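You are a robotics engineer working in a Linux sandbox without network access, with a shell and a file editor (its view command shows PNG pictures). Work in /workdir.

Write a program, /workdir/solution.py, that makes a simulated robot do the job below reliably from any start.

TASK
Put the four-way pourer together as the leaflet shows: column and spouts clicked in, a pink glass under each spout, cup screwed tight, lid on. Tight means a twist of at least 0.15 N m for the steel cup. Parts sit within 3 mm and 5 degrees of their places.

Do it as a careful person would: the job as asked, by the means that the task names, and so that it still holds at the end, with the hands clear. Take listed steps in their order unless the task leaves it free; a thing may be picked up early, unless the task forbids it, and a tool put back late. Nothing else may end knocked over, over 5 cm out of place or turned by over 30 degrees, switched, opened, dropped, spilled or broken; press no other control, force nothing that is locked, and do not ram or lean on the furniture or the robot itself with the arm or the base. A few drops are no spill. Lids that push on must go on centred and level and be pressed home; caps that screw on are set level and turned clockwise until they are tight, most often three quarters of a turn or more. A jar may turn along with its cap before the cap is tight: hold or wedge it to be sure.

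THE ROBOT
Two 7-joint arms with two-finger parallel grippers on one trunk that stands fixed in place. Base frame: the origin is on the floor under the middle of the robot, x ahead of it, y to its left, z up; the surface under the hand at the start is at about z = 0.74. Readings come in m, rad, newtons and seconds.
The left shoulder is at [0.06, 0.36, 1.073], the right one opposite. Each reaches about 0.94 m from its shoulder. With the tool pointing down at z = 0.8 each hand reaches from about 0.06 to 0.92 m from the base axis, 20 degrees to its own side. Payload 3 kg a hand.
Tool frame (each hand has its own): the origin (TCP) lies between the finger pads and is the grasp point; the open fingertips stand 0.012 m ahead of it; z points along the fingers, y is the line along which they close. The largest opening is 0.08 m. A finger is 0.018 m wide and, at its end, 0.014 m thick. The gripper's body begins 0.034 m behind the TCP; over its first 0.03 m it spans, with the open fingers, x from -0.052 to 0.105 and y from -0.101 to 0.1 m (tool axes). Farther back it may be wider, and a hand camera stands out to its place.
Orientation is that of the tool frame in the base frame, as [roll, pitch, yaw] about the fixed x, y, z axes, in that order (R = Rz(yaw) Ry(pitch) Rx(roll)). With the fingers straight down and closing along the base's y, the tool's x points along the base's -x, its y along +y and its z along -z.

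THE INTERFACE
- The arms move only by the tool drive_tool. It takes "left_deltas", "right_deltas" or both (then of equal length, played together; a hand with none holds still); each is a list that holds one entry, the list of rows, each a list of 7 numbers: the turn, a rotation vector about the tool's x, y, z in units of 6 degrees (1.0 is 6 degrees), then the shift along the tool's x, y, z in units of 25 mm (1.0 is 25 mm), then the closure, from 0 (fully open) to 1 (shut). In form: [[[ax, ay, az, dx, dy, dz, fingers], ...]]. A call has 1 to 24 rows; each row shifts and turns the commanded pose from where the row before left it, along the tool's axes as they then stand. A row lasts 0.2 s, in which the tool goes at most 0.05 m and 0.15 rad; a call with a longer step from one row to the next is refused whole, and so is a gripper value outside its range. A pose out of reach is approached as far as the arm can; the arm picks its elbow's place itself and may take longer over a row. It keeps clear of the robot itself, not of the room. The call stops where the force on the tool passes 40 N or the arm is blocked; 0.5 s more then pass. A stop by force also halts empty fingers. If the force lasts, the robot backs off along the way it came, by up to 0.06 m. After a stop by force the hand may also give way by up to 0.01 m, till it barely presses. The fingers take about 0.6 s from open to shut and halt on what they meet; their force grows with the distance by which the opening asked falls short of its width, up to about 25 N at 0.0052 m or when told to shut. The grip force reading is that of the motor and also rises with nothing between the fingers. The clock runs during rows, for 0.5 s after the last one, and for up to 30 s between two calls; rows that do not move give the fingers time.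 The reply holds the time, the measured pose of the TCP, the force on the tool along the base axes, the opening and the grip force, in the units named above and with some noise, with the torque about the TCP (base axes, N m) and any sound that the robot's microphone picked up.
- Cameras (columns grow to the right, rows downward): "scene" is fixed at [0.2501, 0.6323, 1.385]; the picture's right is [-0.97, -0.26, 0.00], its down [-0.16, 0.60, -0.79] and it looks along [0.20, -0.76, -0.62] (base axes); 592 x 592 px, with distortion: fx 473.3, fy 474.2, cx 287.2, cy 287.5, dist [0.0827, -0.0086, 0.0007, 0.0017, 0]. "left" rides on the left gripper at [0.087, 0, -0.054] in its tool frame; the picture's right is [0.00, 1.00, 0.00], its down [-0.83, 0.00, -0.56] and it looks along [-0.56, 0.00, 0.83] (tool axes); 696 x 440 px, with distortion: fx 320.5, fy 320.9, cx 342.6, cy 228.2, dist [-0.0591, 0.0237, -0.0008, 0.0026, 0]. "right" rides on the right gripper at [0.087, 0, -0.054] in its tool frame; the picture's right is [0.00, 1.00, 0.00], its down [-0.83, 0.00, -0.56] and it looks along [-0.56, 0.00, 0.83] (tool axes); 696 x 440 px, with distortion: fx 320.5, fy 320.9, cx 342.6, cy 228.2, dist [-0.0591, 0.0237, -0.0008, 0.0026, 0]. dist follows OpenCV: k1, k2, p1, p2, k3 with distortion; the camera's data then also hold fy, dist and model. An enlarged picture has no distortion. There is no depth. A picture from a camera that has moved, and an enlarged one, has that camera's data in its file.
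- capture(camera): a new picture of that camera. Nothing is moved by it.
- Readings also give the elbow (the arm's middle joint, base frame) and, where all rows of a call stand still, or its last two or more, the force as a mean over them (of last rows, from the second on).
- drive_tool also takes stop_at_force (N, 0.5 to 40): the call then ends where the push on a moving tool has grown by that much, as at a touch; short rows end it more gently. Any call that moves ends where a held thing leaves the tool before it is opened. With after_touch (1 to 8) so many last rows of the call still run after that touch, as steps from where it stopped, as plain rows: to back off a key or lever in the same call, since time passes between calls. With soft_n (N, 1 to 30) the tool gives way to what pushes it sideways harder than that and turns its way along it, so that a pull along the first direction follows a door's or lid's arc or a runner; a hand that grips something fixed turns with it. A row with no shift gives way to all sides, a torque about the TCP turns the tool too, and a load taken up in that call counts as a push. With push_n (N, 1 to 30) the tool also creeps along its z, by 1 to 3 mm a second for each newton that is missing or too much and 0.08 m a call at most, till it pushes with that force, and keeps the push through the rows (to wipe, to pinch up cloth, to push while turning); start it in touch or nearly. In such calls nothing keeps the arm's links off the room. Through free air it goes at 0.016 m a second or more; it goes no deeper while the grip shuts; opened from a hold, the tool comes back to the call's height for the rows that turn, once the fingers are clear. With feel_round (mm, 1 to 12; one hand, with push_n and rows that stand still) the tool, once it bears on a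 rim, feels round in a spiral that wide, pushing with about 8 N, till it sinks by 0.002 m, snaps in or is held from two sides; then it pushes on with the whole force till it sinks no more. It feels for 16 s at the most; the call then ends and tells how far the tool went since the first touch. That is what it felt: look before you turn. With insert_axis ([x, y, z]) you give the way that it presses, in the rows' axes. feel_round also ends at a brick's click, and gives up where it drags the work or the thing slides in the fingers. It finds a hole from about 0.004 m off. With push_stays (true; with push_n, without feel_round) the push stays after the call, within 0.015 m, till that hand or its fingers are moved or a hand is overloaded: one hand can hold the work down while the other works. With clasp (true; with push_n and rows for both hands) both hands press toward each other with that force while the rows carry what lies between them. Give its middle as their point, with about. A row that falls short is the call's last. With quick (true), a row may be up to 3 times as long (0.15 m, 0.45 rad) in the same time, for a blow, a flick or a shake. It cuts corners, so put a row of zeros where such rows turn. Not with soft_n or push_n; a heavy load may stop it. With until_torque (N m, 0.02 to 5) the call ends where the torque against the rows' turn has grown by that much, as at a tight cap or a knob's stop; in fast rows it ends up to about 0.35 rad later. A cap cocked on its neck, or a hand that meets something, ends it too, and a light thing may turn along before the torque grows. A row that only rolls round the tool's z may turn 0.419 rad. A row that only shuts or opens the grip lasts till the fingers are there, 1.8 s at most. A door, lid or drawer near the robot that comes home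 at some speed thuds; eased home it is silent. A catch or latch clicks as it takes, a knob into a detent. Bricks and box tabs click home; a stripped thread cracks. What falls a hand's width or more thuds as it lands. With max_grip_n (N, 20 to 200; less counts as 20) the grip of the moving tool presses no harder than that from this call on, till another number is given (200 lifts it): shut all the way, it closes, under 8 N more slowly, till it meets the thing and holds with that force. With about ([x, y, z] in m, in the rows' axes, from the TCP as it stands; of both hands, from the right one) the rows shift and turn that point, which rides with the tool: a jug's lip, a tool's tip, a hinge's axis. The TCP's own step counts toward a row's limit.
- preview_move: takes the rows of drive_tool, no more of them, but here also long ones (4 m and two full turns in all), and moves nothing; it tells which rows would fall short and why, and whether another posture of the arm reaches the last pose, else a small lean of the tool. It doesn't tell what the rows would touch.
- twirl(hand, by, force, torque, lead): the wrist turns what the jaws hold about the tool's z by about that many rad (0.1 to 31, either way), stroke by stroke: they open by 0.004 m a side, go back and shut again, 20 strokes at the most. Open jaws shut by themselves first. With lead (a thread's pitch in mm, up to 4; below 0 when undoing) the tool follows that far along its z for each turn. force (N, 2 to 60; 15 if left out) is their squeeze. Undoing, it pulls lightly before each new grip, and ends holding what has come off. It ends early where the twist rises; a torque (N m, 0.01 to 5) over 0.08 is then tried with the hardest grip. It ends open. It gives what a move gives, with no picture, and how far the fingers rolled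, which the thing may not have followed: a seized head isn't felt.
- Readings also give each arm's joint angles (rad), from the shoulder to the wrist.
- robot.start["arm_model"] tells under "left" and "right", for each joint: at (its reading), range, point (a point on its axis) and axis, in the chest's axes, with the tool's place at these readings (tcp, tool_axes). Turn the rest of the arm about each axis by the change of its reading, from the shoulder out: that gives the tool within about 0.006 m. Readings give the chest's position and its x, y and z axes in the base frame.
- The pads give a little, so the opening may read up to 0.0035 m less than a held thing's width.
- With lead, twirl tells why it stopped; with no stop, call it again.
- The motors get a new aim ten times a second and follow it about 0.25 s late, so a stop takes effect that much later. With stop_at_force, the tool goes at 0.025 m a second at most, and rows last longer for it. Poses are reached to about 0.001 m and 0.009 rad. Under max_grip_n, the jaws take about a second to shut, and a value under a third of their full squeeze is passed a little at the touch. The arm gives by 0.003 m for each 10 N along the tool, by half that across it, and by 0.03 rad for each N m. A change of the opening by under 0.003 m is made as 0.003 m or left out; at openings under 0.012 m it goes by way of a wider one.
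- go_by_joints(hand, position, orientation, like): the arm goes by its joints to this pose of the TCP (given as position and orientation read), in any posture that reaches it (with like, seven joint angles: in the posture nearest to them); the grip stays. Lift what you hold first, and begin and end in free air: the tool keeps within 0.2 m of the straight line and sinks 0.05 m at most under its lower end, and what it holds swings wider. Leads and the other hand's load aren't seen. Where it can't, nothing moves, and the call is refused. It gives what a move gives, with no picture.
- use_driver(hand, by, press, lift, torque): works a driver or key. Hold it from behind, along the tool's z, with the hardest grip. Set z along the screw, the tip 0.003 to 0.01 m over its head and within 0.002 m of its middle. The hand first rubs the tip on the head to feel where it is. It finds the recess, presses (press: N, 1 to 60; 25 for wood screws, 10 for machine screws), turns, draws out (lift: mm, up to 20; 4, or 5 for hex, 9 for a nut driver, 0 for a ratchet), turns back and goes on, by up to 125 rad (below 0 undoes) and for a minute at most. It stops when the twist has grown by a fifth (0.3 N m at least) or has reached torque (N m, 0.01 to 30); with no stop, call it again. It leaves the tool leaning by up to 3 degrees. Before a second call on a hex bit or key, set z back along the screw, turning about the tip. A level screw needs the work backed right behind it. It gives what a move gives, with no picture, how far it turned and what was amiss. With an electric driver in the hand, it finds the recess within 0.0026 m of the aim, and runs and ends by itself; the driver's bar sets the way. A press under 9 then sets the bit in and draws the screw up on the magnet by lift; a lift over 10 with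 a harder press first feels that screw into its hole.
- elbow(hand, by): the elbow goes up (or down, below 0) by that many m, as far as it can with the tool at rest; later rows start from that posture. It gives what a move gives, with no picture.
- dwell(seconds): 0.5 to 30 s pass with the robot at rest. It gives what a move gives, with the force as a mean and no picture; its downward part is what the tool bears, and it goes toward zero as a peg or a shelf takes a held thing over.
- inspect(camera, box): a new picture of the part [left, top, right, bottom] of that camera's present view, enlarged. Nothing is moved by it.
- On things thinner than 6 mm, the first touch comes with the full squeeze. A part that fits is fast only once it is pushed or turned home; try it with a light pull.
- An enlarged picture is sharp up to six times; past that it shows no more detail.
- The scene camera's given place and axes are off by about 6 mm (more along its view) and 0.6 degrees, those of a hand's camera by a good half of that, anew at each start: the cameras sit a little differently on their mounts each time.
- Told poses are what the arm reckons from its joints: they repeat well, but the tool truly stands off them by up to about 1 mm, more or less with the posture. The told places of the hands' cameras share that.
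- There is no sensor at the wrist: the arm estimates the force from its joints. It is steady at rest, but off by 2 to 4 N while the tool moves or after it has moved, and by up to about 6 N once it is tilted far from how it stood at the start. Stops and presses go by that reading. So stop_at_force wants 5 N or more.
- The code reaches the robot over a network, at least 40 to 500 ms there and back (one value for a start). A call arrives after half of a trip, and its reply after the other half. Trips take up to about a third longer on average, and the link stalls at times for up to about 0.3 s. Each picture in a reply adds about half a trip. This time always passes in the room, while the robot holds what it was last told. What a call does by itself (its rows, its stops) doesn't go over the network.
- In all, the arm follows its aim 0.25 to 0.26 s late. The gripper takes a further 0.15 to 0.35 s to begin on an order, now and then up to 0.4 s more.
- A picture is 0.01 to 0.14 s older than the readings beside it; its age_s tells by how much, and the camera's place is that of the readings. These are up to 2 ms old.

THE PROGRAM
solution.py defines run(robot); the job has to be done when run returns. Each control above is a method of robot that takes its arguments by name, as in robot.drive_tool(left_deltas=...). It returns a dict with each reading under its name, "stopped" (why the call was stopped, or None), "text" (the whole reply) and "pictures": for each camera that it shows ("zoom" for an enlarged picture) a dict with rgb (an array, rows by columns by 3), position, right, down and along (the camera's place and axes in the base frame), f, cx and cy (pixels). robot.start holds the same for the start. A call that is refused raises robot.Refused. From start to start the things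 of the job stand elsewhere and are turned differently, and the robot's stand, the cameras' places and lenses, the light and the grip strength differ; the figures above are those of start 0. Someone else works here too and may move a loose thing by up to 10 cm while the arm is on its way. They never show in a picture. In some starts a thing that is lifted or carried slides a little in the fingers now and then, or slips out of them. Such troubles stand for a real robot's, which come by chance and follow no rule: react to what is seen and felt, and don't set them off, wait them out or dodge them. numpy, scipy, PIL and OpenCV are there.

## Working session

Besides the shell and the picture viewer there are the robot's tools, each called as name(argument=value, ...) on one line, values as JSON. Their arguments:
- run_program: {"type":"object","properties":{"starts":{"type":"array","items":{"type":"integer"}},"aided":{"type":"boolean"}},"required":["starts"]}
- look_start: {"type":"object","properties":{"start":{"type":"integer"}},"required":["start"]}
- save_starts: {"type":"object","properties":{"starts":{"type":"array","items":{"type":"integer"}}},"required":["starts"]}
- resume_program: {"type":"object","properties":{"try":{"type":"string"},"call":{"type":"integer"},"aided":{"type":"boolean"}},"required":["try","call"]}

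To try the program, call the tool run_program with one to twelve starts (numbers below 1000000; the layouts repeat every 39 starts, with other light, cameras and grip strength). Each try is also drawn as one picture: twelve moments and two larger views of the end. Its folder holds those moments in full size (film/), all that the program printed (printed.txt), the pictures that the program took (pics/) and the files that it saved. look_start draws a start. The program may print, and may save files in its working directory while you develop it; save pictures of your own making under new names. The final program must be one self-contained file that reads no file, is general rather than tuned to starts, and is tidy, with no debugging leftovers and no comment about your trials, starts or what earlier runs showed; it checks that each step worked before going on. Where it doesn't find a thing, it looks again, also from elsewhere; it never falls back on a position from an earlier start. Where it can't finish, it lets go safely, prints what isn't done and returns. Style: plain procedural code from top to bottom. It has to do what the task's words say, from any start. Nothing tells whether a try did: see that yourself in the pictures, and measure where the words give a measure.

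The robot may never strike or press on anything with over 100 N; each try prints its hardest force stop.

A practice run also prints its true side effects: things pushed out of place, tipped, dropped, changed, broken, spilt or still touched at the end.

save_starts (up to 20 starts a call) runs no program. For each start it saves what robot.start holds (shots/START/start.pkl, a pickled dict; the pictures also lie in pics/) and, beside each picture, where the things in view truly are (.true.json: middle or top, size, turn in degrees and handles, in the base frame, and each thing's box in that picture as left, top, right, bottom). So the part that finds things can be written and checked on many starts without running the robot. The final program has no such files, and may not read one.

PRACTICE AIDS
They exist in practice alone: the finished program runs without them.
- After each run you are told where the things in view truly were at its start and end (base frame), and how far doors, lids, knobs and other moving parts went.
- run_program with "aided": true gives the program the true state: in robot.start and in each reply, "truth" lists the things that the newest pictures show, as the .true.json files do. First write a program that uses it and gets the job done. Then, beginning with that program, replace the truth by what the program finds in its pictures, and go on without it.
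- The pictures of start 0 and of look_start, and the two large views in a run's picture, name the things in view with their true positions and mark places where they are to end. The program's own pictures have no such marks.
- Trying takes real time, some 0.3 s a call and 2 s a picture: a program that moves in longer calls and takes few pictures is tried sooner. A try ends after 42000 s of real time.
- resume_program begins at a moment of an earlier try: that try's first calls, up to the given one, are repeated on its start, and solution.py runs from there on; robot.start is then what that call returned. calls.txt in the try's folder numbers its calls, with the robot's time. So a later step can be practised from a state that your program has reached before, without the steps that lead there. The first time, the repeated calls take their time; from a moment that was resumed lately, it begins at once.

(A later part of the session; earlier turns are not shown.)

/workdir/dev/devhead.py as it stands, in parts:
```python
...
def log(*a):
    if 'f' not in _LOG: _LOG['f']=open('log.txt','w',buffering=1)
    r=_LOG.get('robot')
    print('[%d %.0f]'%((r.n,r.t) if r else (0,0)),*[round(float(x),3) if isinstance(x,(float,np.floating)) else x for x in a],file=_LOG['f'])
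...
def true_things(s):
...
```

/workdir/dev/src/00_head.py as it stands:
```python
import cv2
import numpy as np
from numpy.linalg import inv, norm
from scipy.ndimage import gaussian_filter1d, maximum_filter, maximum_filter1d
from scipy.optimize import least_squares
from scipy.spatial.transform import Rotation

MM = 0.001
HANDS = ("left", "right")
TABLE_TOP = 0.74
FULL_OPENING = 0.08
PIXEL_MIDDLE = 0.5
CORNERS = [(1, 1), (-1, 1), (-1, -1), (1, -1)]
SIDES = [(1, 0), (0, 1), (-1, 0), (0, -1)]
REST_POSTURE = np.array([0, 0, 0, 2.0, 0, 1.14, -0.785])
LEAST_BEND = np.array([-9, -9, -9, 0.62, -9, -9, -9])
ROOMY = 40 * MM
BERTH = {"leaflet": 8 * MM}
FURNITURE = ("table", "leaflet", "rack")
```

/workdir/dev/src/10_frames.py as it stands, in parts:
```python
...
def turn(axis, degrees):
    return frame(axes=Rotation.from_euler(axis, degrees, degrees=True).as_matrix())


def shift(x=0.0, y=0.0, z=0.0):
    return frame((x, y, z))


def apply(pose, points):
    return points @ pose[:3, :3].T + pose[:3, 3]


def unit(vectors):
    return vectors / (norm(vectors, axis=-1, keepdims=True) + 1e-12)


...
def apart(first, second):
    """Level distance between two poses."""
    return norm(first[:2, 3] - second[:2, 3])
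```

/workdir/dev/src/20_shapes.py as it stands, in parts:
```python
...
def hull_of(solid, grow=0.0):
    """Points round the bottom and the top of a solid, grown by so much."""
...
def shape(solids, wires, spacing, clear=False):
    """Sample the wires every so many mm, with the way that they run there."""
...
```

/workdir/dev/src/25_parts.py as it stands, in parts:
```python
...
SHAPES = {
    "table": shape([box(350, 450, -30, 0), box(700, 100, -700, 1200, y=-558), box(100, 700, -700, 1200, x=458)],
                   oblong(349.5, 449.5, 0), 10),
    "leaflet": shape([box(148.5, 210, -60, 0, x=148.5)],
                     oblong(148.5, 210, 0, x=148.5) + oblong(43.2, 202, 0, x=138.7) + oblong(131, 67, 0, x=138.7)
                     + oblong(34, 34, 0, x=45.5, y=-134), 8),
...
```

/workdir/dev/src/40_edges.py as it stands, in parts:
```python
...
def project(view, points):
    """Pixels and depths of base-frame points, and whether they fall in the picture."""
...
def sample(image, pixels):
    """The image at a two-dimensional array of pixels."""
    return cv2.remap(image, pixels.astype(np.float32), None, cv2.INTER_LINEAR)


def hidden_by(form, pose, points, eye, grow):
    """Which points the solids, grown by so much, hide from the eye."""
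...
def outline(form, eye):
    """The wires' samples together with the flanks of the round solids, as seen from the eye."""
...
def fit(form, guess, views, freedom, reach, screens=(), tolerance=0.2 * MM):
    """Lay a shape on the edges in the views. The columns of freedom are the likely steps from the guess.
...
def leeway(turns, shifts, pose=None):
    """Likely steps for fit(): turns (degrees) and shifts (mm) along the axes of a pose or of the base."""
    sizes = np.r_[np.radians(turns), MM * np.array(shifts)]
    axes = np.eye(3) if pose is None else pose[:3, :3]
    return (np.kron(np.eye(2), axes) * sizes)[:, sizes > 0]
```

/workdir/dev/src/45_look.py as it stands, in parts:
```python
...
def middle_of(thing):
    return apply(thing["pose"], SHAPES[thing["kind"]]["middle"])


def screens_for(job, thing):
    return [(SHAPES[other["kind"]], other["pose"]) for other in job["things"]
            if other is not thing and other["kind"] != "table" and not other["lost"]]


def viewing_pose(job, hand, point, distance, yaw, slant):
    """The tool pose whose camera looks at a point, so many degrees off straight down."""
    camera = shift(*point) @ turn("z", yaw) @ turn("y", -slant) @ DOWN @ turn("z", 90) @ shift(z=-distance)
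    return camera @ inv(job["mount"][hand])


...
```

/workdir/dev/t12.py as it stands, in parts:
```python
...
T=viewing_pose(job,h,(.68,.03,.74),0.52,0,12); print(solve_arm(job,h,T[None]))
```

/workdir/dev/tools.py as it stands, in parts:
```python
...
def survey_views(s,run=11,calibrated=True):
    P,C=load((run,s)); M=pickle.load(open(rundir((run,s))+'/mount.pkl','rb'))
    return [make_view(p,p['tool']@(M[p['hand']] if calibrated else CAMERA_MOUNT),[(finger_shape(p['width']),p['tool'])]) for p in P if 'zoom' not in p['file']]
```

View /workdir/dev/m.png

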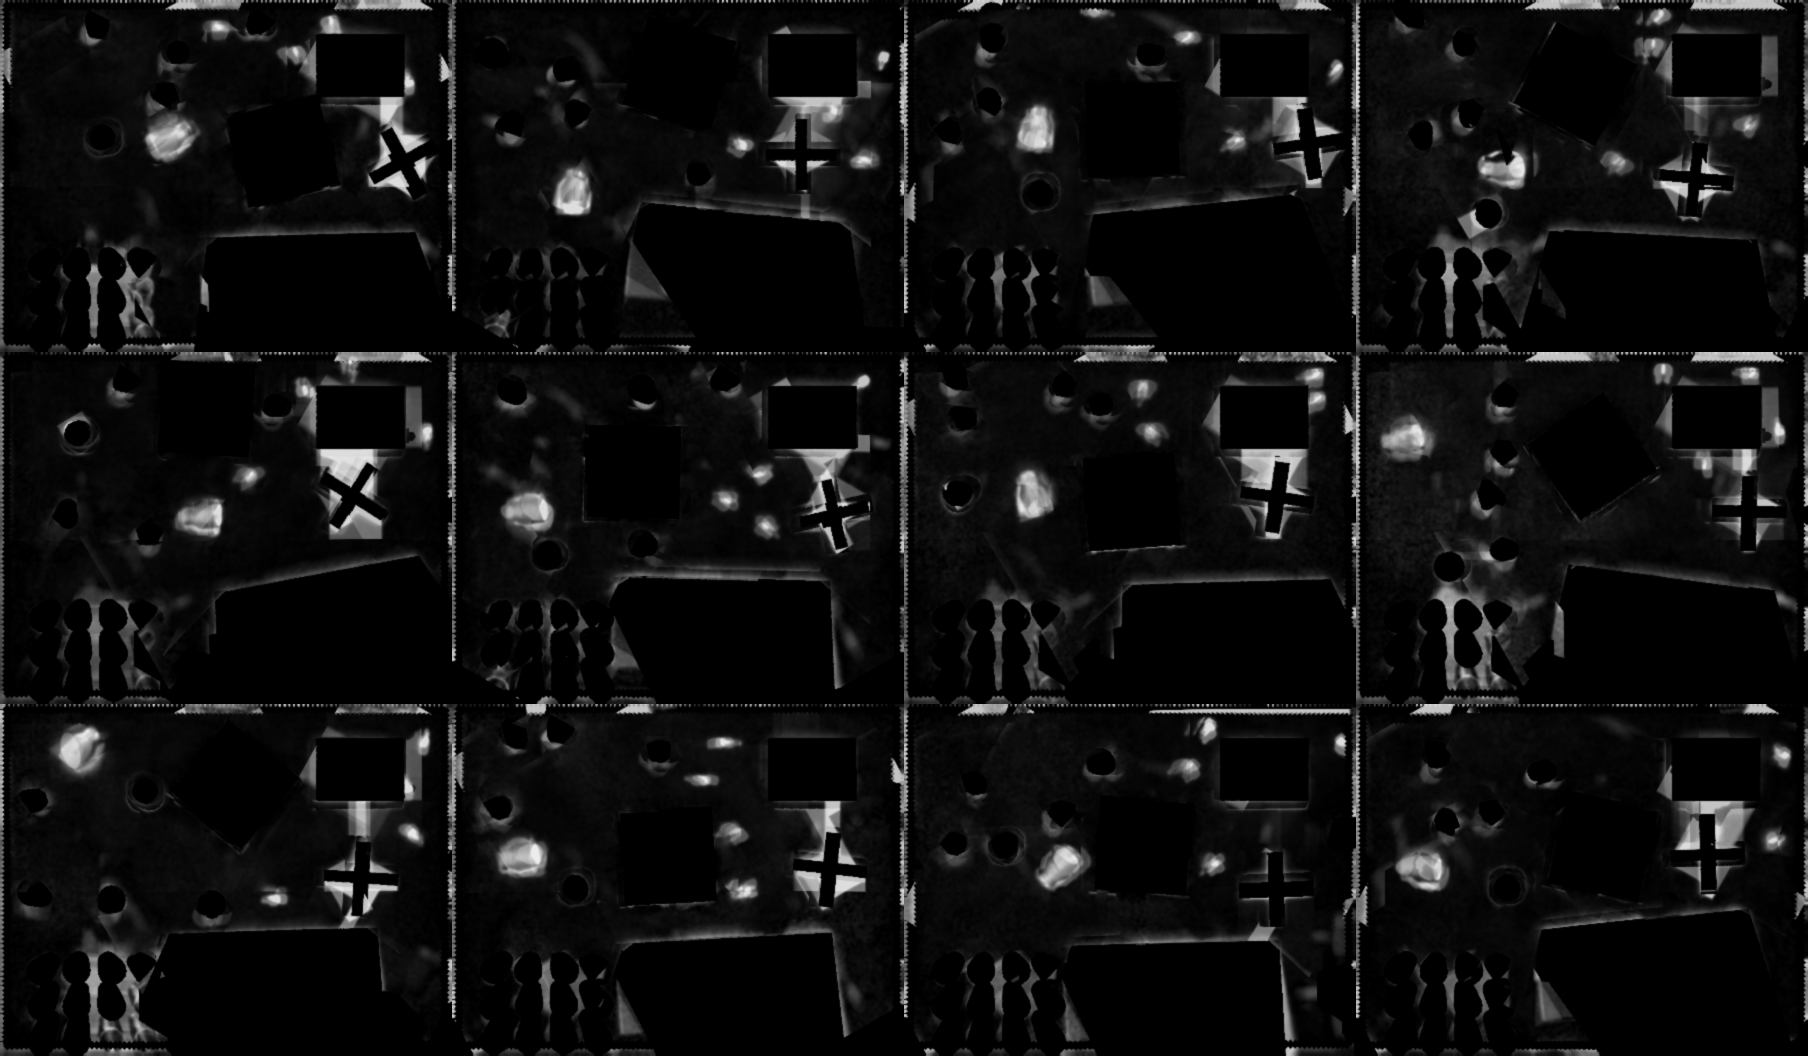

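```bash
cd /workdir/dev; cat > src/50_find.py <<'EOF'
# ---------------------------------------------------------------- searching the pictures

def resting(kind, tilt):
    """How a thing lies at a tilt on a level top, with its middle over the origin."""
    pose = turn("y", tilt)
    if kind in FURNITURE:
        return pose
    lowest = min(apply(pose, hull_of(solid))[:, 2].min() for solid in SHAPES[kind]["solids"])
    return shift(-apply(pose, SHAPES[kind]["middle"])[0], 0, -lowest) @ pose


def pixels_of(view, points):
    return np.rint(np.clip(project(view, points)[0], -9000, 9000)).astype(np.int32)


def covered(view, screens, grow):
    """The pixels that the screens, grown by so much, take up in a view."""
    mask = np.zeros(view["rgb"].shape[:2], np.uint8)
    for form, pose in screens:
        for solid in form["solids"]:
            cv2.fillConvexPoly(mask, cv2.convexHull(pixels_of(view, apply(pose, hull_of(solid, grow)))), 1)
    return mask > 0


def bare_top(view, things):
    """The pixels in which a view shows the table's top, if that is known, and none of the things."""
    mask = np.ones(view["rgb"].shape[:2], np.uint8)
    for table in of_kind(things, "table"):
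        mask = cv2.fillPoly(0 * mask, [pixels_of(view, apply(table["pose"], 0.99 * SHAPES["table"]["points"]))], 1)
    return (mask > 0) & ~covered(view, view["screens"] + screens_of(things), 2.5 * MM)


def tints(view, bare):
    """A view's colours as logarithms, less those of the bare top."""
    light = np.log(cv2.GaussianBlur(view["rgb"].astype(np.float32), (0, 0), 2) + 8)
    return light - (np.median(light[bare], axis=0) if bare.any() else 0)


def pinkness(views, glass, things):
    """How much redder than the table a glass looks."""
    values = []
    for view in views:
        bare = bare_top(view, [thing for thing in things if not SHAPES[thing["kind"]]["clear"]])
        inside = bare & covered(view, screens_of([glass]), -3 * MM)
        if inside.sum() > 100:
            values.append(tints(view, bare)[inside] @ [1, -1.5, 0.5])
    return float(np.median(np.concatenate(values))) if values else 0.0


def make_chart(views, low, high, cell, things):
    """A grid over a level top, and what each view shows beside the known things: edges and dark or steely spots."""
    layers = []
    for view in views:
        bare = bare_top(view, things)
        tint = tints(view, bare)
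        dark = cv2.morphologyEx(tint.max(axis=2), cv2.MORPH_BLACKHAT, np.ones((31, 31)))
        spots = np.clip(dark / 0.7 + tint @ [-2, -2, 4], 0, 1)
        normals = view["tensor"][..., 1:] / (view["tensor"][..., :1] + 2 * view["faint"])
        layers.append((np.dstack([normals, spots, bare]) * bare[..., None]).astype(np.float32))
    size = 4 * np.ceil((np.array(high[:2]) - low[:2]) / cell / 4).astype(int)
    return {"views": views, "layers": layers, "corner": np.array(low), "size": size, "cell": cell, "plans": {}}


def plan_at(chart, height):
    """The chart's layers, laid on a level plane and averaged. Edge normals come as doubled angles."""
    if height not in chart["plans"]:
        rows, columns = chart["size"]
        x, y = (np.mgrid[:rows:4, :columns:4] + 1.5) * chart["cell"]
        points = np.dstack([x, y, np.full_like(x, height)]) + chart["corner"]
        total = np.zeros((4, rows, columns), np.float32)
        for view, layers in zip(chart["views"], chart["layers"]):
            pixels = project(view, points)[0]
            ahead = unit(project(view, points + [MM, 0, 0])[0] - pixels)
            fine = cv2.resize(np.dstack([pixels, ahead]).astype(np.float32), (columns, rows))
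            seen = sample(layers, fine[..., :2])
            normals = (seen[..., 0] - 1j * seen[..., 1]) * (fine[..., 2] + 1j * fine[..., 3]) ** 2
            total += [normals.real, normals.imag, seen[..., 2], seen[..., 3]]
        chart["plans"][height] = [cv2.GaussianBlur(part / (total[3] + 0.3), (0, 0), 0.6) for part in total[:3]]
    return chart["plans"][height]


def likely_poses(chart, kind, rest, headings, count):
    """The poses, turned and shifted from a rest pose, at which a shape agrees best with the chart."""
    form, eye, cell = SHAPES[kind], np.array([0, 0, 3.0]), chart["cell"]
    points, ways = outline(form, apply(inv(rest), eye))
    points, ways = apply(rest, points), ways @ rest[:3, :3].T
    keep = np.flatnonzero((np.abs(ways[:, 2]) < 0.9) & ~hidden_by(form, rest, points, eye, -0.2 * MM))
    keep = keep[::len(keep) // 90 + 1]
    normals = -(unit(ways[keep, :2]) @ [1, 1j]) ** 2 / len(keep)
    marks = [(point, normal, 0) for point, normal in zip(points[keep], normals)]
    if kind in BULK:
        bulk = apply(rest, hull_of(form["solids"][BULK[kind]]))
        marks += [(point, 0, 0.3 / len(bulk)) for point in (bulk + bulk.mean(axis=0)) / 2]
    margin, (rows, columns) = int(norm(points, axis=1).max() / cell) + 2, chart["size"]
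    scores = np.zeros((len(headings), rows, columns), np.float32)
    for point, normal, spot in marks:
        plan = [np.pad(part, margin) for part in plan_at(chart, round(point[2] / cell / 3) * 3 * cell)]
        for score, spin in zip(scores, np.exp(1j * np.radians(headings))):
            at = np.round(spin * complex(*point[:2]) / cell) + margin * (1 + 1j)
            for part, weight in zip(plan, ((normal * spin ** 2).real, (normal * spin ** 2).imag, spot)):
                if weight:
                    cv2.scaleAdd(part[int(at.real):, int(at.imag):][:rows, :columns], weight, score, score)
    peaks = np.argwhere((scores == maximum_filter(scores, (3, 7, 7), mode="wrap")) & (scores > 0.1))
    peaks = peaks[np.argsort(-scores[tuple(peaks.T)])[:count]]
    return [(shift(*chart["corner"] + cell * np.array([i, j, 0])) @ turn("z", headings[h]) @ rest, scores[h, i, j])
            for h, i, j in peaks]


EOF
echo 'BULK = {"spout": 2, "cup": 2, "column": 1}' > /tmp/x; sed -i '/^BERTH/r /tmp/x' src/00_head.py
python3 - <<'EOF'
s=open('/workdir/dev/src/45_look.py').read()
a=s.index('def screens_for'); b=s.index('def viewing_pose')
s=s[:a]+'''def of_kind(things, kind):
    return [thing for thing in things if thing["kind"] == kind]


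def screens_of(things, left_out=None):
    return [(SHAPES[thing["kind"]], thing["pose"]) for thing in things
            if thing is not left_out and thing["kind"] != "table"]


'''+s[b:]
open('/workdir/dev/src/45_look.py','w').write(s.replace('screens_for(job, thing)','screens_of(job["things"], thing)'))
EOF
cat > t17.py <<'EOF'
exec(open('tools.py').read()); exec(open('devhead.py').read())
for s in (0,1,2,4,5,7,8,11,14,15,16,38):
    vs=survey_views(s); TT=true_things(s); T={t['kind']:t['pose'] for t in TT}; t0=time.time()
    ch=make_chart(vs[:4],(0.1,-0.75,.74),(1.3,0.5),4*MM,[]); L=likely_poses(ch,'leaflet',resting('leaflet',-60),np.arange(-24,24.1,1.5),1)[0][0]
    K=[dict(kind='leaflet',pose=L)]+[t for t in TT if t['kind'] in('rack','foot','column')]; vs=vs[4:]; print(s)
    lo,hi=T['table'][:3,3]-[.36,.46,-.0007],T['table'][:3,3]+[.35,.46,0]
    ch=make_chart(vs,lo,hi,2*MM,K[:1]); K+=TT[:1]
    for k,tilt,H,n,N in(('cross',0,np.arange(0,90,2.5),1,1),('lid',0,[0],1,1),('glass',0,[0],22,16),('cup',73,np.arange(0,360,8),6,1),('spout',91,np.arange(0,360,15),30,4)):
        if k in('cup','spout'): ch=make_chart(vs,lo,hi,2*MM,K)
        c=likely_poses(ch,k,resting(k,tilt),H,n); o=[]; add=[]; seen=[]
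        for p,sc in c:
            if k=='spout':
                hd=apply(p,np.array([0,0,.027]))
                if any(norm(hd-x)<.014 for x in seen): continue
                seen.append(hd)
            q,sh=fit(SHAPES[k],p,vs,leeway((0,0,5),(2,2,0)),5*MM,screens_of(K),tolerance=.7*MM)
            e=min(norm(apply(q,SHAPES[k]['middle'])-middle_of(t)) for t in TT if t['kind']==k)
            if k!='spout' and (sc+sh>.75 or e<.003): add.append(dict(kind=k,pose=q))
            if k=='glass': o.append('%d%s'%(pinkness(vs,dict(kind=k,pose=q),K)*1000,'*'*int(e<.01)) if sc+sh>.75 else '-%d'%((sc+sh)*100))
            else: o.append('%d/%d%s'%(sc*100,sh*100,'*%.0f'%(e*1000) if e<.022 else ''))
        K=K+add
        if n>1: print('  ',k,' '.join(o[:18 if k=='glass' else 7]))
print(time.time()-t0)
EOF
python3 t17.py
```

```text
0
   glass 48* 2 1 29* 30* 0 5 -3 0 -4 39* -8 0 -7 -9 -46 -42 -39
   cup 43/19*18 36/16*19 36/53*1 35/12 34/14 34/18
   spout 54/42*1 52/49*1 52/51*1 50/38*16 38/23*3 36/21*2 32/20*4
1
   glass 36* -3 -4 33* 0 -2 -8 0 -3 33* -9 -4 32* -5 0 0 -68 -4
   cup 61/57*0 51/20*15 49/24*9 48/15*14 45/17*19 35/16*3
   spout 54/51*1 51/54*1 47/25*13 44/19*15 35/15*19 32/20*8 30/19*3
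2
   glass 31* -1 34* -5 -3 43* -7 -1 17* -2 -6 -14 -2 -4 -8 -10 -43 -34
   cup 48/15*17 48/49*0 39/13*18 38/11 36/13*9 35/11*15
   spout 52/46*2 51/45*2 49/49*2 39/32*2 36/23*2 30/18*4 27/24*1
4
   glass 33* 32* 28* -2 1 -4 -13 -9 -5 -12 -10 -6 -11 31* -47 -40 -49 -46
   cup 46/45*2 36/13*15 34/15*16 32/13*6 31/15*19 31/11
   spout 48/39*2 47/29*1 46/28*4 44/17*12 35/12*13 34/22*2 31/31
5
   glass 42* 41* 0 50* -4 -11 23* -9 -8 -13 -14 -9 -16 -15 -16 -48 -33 -33
   cup 56/50*1 45/20*17 37/14*16 36/16*3 35/13 34/14*12
   spout 54/51*1 52/40*1 51/51*2 39/43*1 38/24*5 36/21*3 36/21*1
7
   glass -2 -5 -4 -7 -5 -2 32* -6 37* -5 -2 -3 32* 10* 0 -43 -44 -49
   cup 54/48*1 37/13 33/11 33/13 32/10 32/14*6
   spout 55/48*1 50/52*2 48/45*1 48/19*14 38/23*2 34/20*1 32/9*13
8
   glass 42* 46* -1 -7 -6 37* -17 -10 27* -14 -11 -17 -18 -20 -25 -42 -40 -37
   cup 39/48*1 37/12*20 37/11 36/14*19 36/13*17 31/10
   spout 55/46*1 53/44*1 53/47*1 50/40*2 36/21*1 34/40 30/19*8
11
   glass 44* 33* 37* 40* -6 -2 -6 -14 -12 -14 -9 -11 -19 -14 -64 -42 -20 -43
   cup 49/58*1 33/13*15 33/15*19 32/14*19 29/11*15 29/12
   spout 59/50*1 56/50*2 52/44*1 50/47*1 39/22*12 32/21*5 31/20*15
14
   glass 34* -3 -1 2 -9 31* -1 25* -12 -10 -5 23* -11 -6 -10 -41 -41 -40
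   cup 51/45*2 42/19*15 41/17*18 33/11*12 32/13*18 27/9
   spout 51/24*14 49/39*15 47/36*1 46/40*1 37/17*3 36/20*1 35/26*2
15
   glass 37* 1 38* 36* 27* 0 4 -6 -3 0 -3 -6 2 -13 -10 -14 -41 -33
   cup 56/54*1 38/12*18 37/17*19 36/16*21 36/9*18 33/11
   spout 58/50*1 53/49*1 49/31*14 47/47*1 37/20*2 33/13 31/22*1
16
   glass 41* 31* 26* -4 -5 31* -4 -2 -1 -5 -6 -18 -11 -8 -7 0 -48 -37
   cup 52/57*1 36/11 35/16*18 33/14*21 31/13*10 31/12
   spout 57/58*1 53/55*1 50/56*1 49/21*15 43/28*4 34/23*5 31/24*5
38
   glass 44* 32* -2 -1 0 -6 -6 -8 -4 25* -3 37* -4 -13 -12 -13 -47 -34
   cup 58/52*1 41/26*17 41/15 38/17*15 37/17*17 36/14
   spout 58/47*2 47/42*2 41/42*2 40/22*2 37/25 35/20*5 24/21
4.751070261001587
```

```bash
cd /workdir/dev; cat > t19.py <<'EOF'
exec(open('tools.py').read()); exec(open('devhead.py').read())
D=[]
for s in (0,1,2,4,5,7,8,11,14,15,16,38):
    vs=survey_views(s); TT=true_things(s); T={t['kind']:t['pose'] for t in TT}
    ch=make_chart(vs[:4],(0.1,-0.75,.74),(1.3,0.5),4*MM,[]); L=likely_poses(ch,'leaflet',resting('leaflet',-60),np.arange(-24,24.1,1.5),1)[0][0]
    K=[dict(kind='leaflet',pose=L)]+[t for t in TT if t['kind'] not in('leaflet','glass')]; vs=vs[4:]
    ch=make_chart(vs,T['table'][:3,3]-[.36,.46,-.0007],T['table'][:3,3]+[.35,.46,0],2*MM,K[:1])
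    G=[dict(kind='glass',pose=p) for p,sc in likely_poses(ch,'glass',np.eye(4),[0],18) if sc>.38]
    pre=[]
    for v in vs:
        b=bare_top(v,K); b2=bare_top(v,K+G); t=tints(v,b2); pre.append((v,b,b2,t))
    for g in G:
        R=[]
        for v,b,b2,t in pre:
            i=b&covered(v,screens_of([g]),-3*MM); o=b2&covered(v,screens_of([g]),20*MM)
            if i.sum()>100 and o.sum()>100: R.append(np.r_[i.sum(),t[i].mean(0)-t[o].mean(0),np.median(t[i]-t[i][:,1:2],0)-np.median(t[o]-t[o][:,1:2],0)])
        if R: R=np.array(R); D.append(np.r_[min(apart(g['pose'],t['pose']) for t in TT if t['kind']=='glass')<.01,R[:,0]@R[:,1:]/R[:,0].sum()])
D=np.array(D); p=D[:,0]>0
for X in (D[:,1:4],D[:,4:7]):
    print(X[p].mean(0)*1000,X[~p].mean(0)*1000)
    for w in ([1,-1,0],[1,-1.5,.5],[1,-2,1]):
        y=X@w*1000; print(w,np.sort(y[p])[:5],np.sort(y[~p])[-5:],np.median(y[p]),np.median(y[~p]))
EOF
python3 t19.py
```

```text
[-57.99 -94.75 -72.81] [-87.15 -90.24 -77.1 ]
[1, -1, 0] [27.6  32.14 32.24 32.54 32.78] [20.72 21.99 22.22 24.59 33.73] 36.810755403172024 1.2701482264919906
[1, -1.5, 0.5] [36.03 39.23 40.49 41.93 42.09] [29.1  29.13 29.67 30.51 32.81] 47.428941548515226 7.859068011797338
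[1, -2, 1] [38.36 44.46 48.74 50.47 50.85] [36.42 37.74 40.71 42.72 43.64] 58.85917664371556 14.899765160830484
[34.53  0.   22.15] [ 1.    0.   13.18]
[1, -1, 0] [26.79 27.08 27.64 29.08 29.52] [17.47 18.21 20.71 21.73 26.46] 35.01905805918583 -0.6194114685058594
[1, -1.5, 0.5] [35.24 35.76 36.13 36.59 37.96] [28.47 28.57 30.36 31.47 32.64] 45.554992310481964 5.729198455810547
[1, -2, 1] [37.71 42.73 44.72 46.1  46.15] [38.1  38.73 38.99 42.23 47.91] 57.27742405140805 11.45792007446289
```

```bash
cd /workdir/dev; sed -i 's/t\[i\].mean(0)-t\[o\].mean(0),/np.median(t[i]-t[i][:,1:2],0)-.5*np.median(t[o]-t[o][:,1:2],0),/; s/,20\*MM)/,35*MM)/' t19.py; python3 t19.py | grep '1, -1, 0'
```

```text
[1, -1, 0] [21.28 21.89 22.21 22.62 23.35] [ 8.66  8.73 12.34 12.38 16.28] 29.2799469166929 -3.306150436401367
[1, -1, 0] [24.72 26.24 28.07 28.15 28.93] [17.63 21.38 24.58 26.65 31.17] 34.43957647430126 -0.18049387043085113
```

```bash
cd /workdir/dev && ls -la . src && cat src/00_head.py src/10_frames.py src/12_consts.py src/20_shapes.py src/25_parts.py
```

```text
.:
total 1672
drwxr-xr-x 4 agent agent   4096 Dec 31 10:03 .
drwxr-xr-x 7 agent agent   4096 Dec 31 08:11 ..
drwxr-xr-x 2 agent agent   4096 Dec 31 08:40 __pycache__
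-rw-r--r-- 1 agent agent   1485 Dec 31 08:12 base0.py
-rw-r--r-- 1 agent agent    995 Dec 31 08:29 base1.py
-rw-r--r-- 1 agent agent   2188 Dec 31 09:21 devhead.py
-rw-r--r-- 1 agent agent   5264 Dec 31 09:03 exp1.py
-rw-r--r-- 1 agent agent   1954 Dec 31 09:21 exp2.py
-rw-r--r-- 1 agent agent   1913 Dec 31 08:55 fake.py
-rw-r--r-- 1 agent agent   1268 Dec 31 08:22 kin0.py
-rw-r--r-- 1 agent agent    810 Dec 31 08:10 lay.py
-rw-r--r-- 1 agent agent    625 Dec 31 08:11 lay2.py
-rw-r--r-- 1 agent agent   7297 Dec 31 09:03 log.txt
-rw-r--r-- 1 agent agent 887870 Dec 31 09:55 m.png
-rw-r--r-- 1 agent agent    735 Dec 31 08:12 mont.py
-rw-r--r-- 1 agent agent    278 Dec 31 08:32 mount3_left.pkl
-rw-r--r-- 1 agent agent    278 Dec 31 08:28 mount3_mid.pkl
-rw-r--r-- 1 agent agent    278 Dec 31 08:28 mount3_told.pkl
-rw-r--r-- 1 agent agent    278 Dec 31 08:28 mount3_tool.pkl
-rw-r--r-- 1 agent agent 635664 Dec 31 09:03 rec.pkl
-rw-r--r-- 1 agent agent    545 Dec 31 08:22 rec.py
drwxr-xr-x 2 agent agent   4096 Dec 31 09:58 src
-rw-r--r-- 1 agent agent   1738 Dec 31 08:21 t1.py
-rw-r--r-- 1 agent agent    446 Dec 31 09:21 t10.py
-rw-r--r-- 1 agent agent   1159 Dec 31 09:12 t11.py
-rw-r--r-- 1 agent agent    473 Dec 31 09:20 t12.py
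-rw-r--r-- 1 agent agent   2425 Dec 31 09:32 t13.py
-rw-r--r-- 1 agent agent   1598 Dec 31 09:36 t13b.py
-rw-r--r-- 1 agent agent   1423 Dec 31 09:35 t14.py
-rw-r--r-- 1 agent agent    659 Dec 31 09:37 t15.py
-rw-r--r-- 1 agent agent    711 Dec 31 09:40 t16.py
-rw-r--r-- 1 agent agent   1694 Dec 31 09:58 t17.py
-rw-r--r-- 1 agent agent    460 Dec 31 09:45 t18.py
-rw-r--r-- 1 agent agent   1472 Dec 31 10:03 t19.py
-rw-r--r-- 1 agent agent    552 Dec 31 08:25 t2.py
-rw-r--r-- 1 agent agent   1483 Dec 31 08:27 t3.py
-rw-r--r-- 1 agent agent    669 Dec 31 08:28 t4.py
-rw-r--r-- 1 agent agent   1734 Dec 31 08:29 t5.py
-rw-r--r-- 1 agent agent   4010 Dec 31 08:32 t6.py
-rw-r--r-- 1 agent agent   1079 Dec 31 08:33 t7.py
-rw-r--r-- 1 agent agent    805 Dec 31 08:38 t8.py
-rw-r--r-- 1 agent agent    601 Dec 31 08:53 t9.py
-rw-r--r-- 1 agent agent   4546 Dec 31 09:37 tools.py

src:
total 76
drwxr-xr-x 2 agent agent 4096 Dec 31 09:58 .
drwxr-xr-x 4 agent agent 4096 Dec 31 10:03 ..
-rw-r--r-- 1 agent agent  654 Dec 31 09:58 00_head.py
-rw-r--r-- 1 agent agent 1303 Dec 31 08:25 10_frames.py
-rw-r--r-- 1 agent agent  290 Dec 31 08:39 12_consts.py
-rw-r--r-- 1 agent agent 2453 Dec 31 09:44 20_shapes.py
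-rw-r--r-- 1 agent agent 2595 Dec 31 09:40 25_parts.py
-rw-r--r-- 1 agent agent 8425 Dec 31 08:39 30_arms.py
-rw-r--r-- 1 agent agent 5573 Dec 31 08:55 35_moves.py
-rw-r--r-- 1 agent agent 9926 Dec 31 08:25 40_edges.py
-rw-r--r-- 1 agent agent 4020 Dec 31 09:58 45_look.py
-rw-r--r-- 1 agent agent 5764 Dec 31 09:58 50_find.py
-rw-r--r-- 1 agent agent 3319 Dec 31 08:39 60_plan.py
import cv2
import numpy as np
from numpy.linalg import inv, norm
from scipy.ndimage import gaussian_filter1d, maximum_filter, maximum_filter1d
from scipy.optimize import least_squares
from scipy.spatial.transform import Rotation

MM = 0.001
HANDS = ("left", "right")
TABLE_TOP = 0.74
FULL_OPENING = 0.08
PIXEL_MIDDLE = 0.5
CORNERS = [(1, 1), (-1, 1), (-1, -1), (1, -1)]
SIDES = [(1, 0), (0, 1), (-1, 0), (0, -1)]
REST_POSTURE = np.array([0, 0, 0, 2.0, 0, 1.14, -0.785])
LEAST_BEND = np.array([-9, -9, -9, 0.62, -9, -9, -9])
ROOMY = 40 * MM
BERTH = {"leaflet": 8 * MM}
BULK = {"spout": 2, "cup": 2, "column": 1}
FURNITURE = ("table", "leaflet", "rack")


# ---------------------------------------------------------------- frames

def frame(position=(0, 0, 0), axes=None):
    pose = np.eye(4)
    pose[:3, 3] = position
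    if axes is not None:
        pose[:3, :3] = axes
    return pose


def turn(axis, degrees):
    return frame(axes=Rotation.from_euler(axis, degrees, degrees=True).as_matrix())


def shift(x=0.0, y=0.0, z=0.0):
    return frame((x, y, z))


def apply(pose, points):
    return points @ pose[:3, :3].T + pose[:3, 3]


def unit(vectors):
    return vectors / (norm(vectors, axis=-1, keepdims=True) + 1e-12)


def nudged(pose, step):
    """The pose turned about its own origin by step[:3] and shifted by step[3:] (base axes)."""
    return frame(pose[:3, 3] + step[3:], Rotation.from_rotvec(step[:3]).as_matrix() @ pose[:3, :3])


def step_between(start, end):
    """The step that nudged() needs to get from start to end."""
    swing = Rotation.from_matrix(end[:3, :3] @ start[:3, :3].T).as_rotvec()
    return np.r_[swing, end[:3, 3] - start[:3, 3]]


def tilt_of(pose):
    return np.degrees(np.arccos(np.clip(pose[2, 2], -1, 1)))


def heading_of(vector):
    return np.degrees(np.arctan2(vector[1], vector[0]))


def apart(first, second):
    """Level distance between two poses."""
    return norm(first[:2, 3] - second[:2, 3])


DOWN = turn("y", 180)
CAMERA_MOUNT = frame((0.0865, 0, -0.0535)) @ turn("y", -34.28) @ turn("z", 90)
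WAITING = {"left": shift(0.33, 0.42, 1.15) @ DOWN, "right": shift(0.31, -0.38, 1.15) @ DOWN}
CROSSING = {"left": shift(0.45, 0.20, 1.10) @ DOWN, "right": shift(0.45, -0.24, 1.10) @ DOWN}


# ---------------------------------------------------------------- shapes (given in mm)
# A shape has solids, which hide things and are in the way, and wires, the edges that it shows.

def box(half_x, half_y, bottom, top, x=0, y=0):
    return {"low": MM * np.array([x - half_x, y - half_y, bottom]),
            "high": MM * np.array([x + half_x, y + half_y, top])}


def cone(bottom, top, bottom_radius, top_radius):
    widest = max(bottom_radius, top_radius)
    return dict(box(widest, widest, bottom, top), radii=MM * np.array([bottom_radius, top_radius]))


def hull_of(solid, grow=0.0):
    """Points round the bottom and the top of a solid, grown by so much."""
    low, high = solid["low"] - grow, solid["high"] + grow
    if "radii" not in solid:
        return np.array(np.meshgrid(*zip(low, high))).reshape(3, -1).T
    return np.array([(radius * np.cos(angle), radius * np.sin(angle), z) for angle in np.arange(16) * np.pi / 8
                     for radius, z in zip(solid["radii"] + grow, (low[2], high[2]))])


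def line(*corners):
    return [MM * np.array(corners, float)]


def ring(radius, z, x=0, y=0):
    angles = np.linspace(0, 2 * np.pi, 97)
    return line(*[(x + radius * np.cos(a), y + radius * np.sin(a), z) for a in angles])


def oblong(half_x, half_y, z, x=0, y=0):
    return line(*[(x + a * half_x, y + b * half_y, z) for a, b in CORNERS + CORNERS[:1]])


def uprights(half_x, half_y, bottom, top, x=0, y=0):
    return [line((x + a * half_x, y + b * half_y, bottom), (x + a * half_x, y + b * half_y, top))[0]
            for a, b in CORNERS]


def shape(solids, wires, spacing, clear=False):
    """Sample the wires every so many mm, with the way that they run there."""
    points, ways = [], []
    for wire in wires:
        legs = np.diff(wire, axis=0)
        run_up = np.r_[0, np.cumsum(norm(legs, axis=1))]
        count = max(2, int(run_up[-1] / (spacing * MM)))
        at = (np.arange(count) + 0.5) / count * run_up[-1]
        leg = np.searchsorted(run_up, at) - 1
        points.append(wire[leg] + unit(legs[leg]) * (at - run_up[leg])[:, None])
        ways.append(unit(legs[leg]))
    low = np.min([solid["low"] for solid in solids], axis=0)
    high = np.max([solid["high"] for solid in solids], axis=0)
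    return {"solids": solids, "points": np.vstack(points), "ways": np.vstack(ways), "clear": clear,
            "spacing": spacing * MM, "middle": (low + high) / 2, "radius": norm(high - low) / 2}


def cross_wires(z):
    corners = [(a * c + b * s, b * c - a * s, z) for c, s in SIDES for a, b in [(13, 13), (74, 13), (74, -13)]]
    return line(*corners, corners[0])


def rings(radius, z, places):
    return [ring(radius, z, x, y)[0] for x, y in places]


OUTLETS = [(60 * a, 60 * b) for a, b in SIDES]
RACK_HOLES = [(-35, 46 * k) for k in (-1.5, -0.5, 0.5, 1.5)]
SHAPES = {
    "table": shape([box(350, 450, -30, 0), box(700, 100, -700, 1200, y=-558), box(100, 700, -700, 1200, x=458)],
                   oblong(349.5, 449.5, 0), 10),
    "leaflet": shape([box(148.5, 210, -60, 0, x=148.5)],
                     oblong(148.5, 210, 0, x=148.5) + oblong(43.2, 202, 0, x=138.7) + oblong(131, 67, 0, x=138.7)
                     + oblong(34, 34, 0, x=45.5, y=-134), 8),
    "rack": shape([box(60, 85, 0, 25)], oblong(60, 85, 25) + oblong(60, 85, 0) + rings(5.4, 25, RACK_HOLES), 2.5),
    "foot": shape([box(90, 90, 0, 22), box(17, 17, 22, 42)],
                  oblong(90, 90, 22) + oblong(17, 17, 42) + oblong(10.45, 10.45, 42) + rings(21.25, 22, OUTLETS), 2.5),
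    "column": shape([box(10, 10, 0, 20), box(12, 12, 20, 88), box(8, 8, 88, 98), cone(98, 111, 3.8, 3.8)],
                    oblong(10, 10, 1.5) + uprights(10, 10, 1.5, 20) + oblong(12, 12, 20) + uprights(12, 12, 20, 88)
                    + oblong(12, 12, 88) + uprights(8, 8, 88, 97.8) + oblong(8, 8, 97.8), 1.5),
    "cross": shape([box(74, 13, 0, 12), box(13, 74, 0, 12)],
                   cross_wires(12) + cross_wires(0.3) + oblong(8.5, 8.5, 12) + rings(5, 12, OUTLETS), 2),
    "glass": shape([cone(0, 64, 19.2, 22.7)], ring(22.7, 64) + ring(21.3, 64), 2, clear=True),
    "cup": shape([cone(0, 14, 18, 18), cone(14, 32, 18, 28), cone(32, 70, 28, 28)],
                 ring(18, 0) + ring(18, 14) + ring(27.95, 70) + ring(24.9, 70), 2),
    "spout": shape([cone(0, 3, 3, 4.5), cone(3, 19, 4.5, 4.5), cone(19, 34.5, 8.9, 8.9), cone(34.5, 36, 8.9, 7.4)],
                   ring(3, 0) + ring(8.9, 19) + ring(8.9, 34.5) + ring(7.4, 36), 1),
    "lid": shape([cone(0, 8, 24, 24), cone(8, 11.3, 29, 29), cone(11.3, 27.5, 8, 8)],
                 ring(28.9, 8) + ring(28.9, 11.3) + ring(8, 11.3) + ring(7.8, 27.5), 2),
}


def finger_shape(width):
    """The two fingers at an opening (m), in the tool frame."""
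    half = width / MM / 2
    steps = [(9, 0, 14.5, -6.5, 11), (10, 8, 20, -13, -6.5), (10.5, 11, 27, -40, -13)]
    return shape([box(x, (outer - inner) / 2, low, high, y=side * (half + (inner + outer) / 2))
                  for x, inner, outer, low, high in steps for side in (-1, 1)], ring(1, 0), 1)
```

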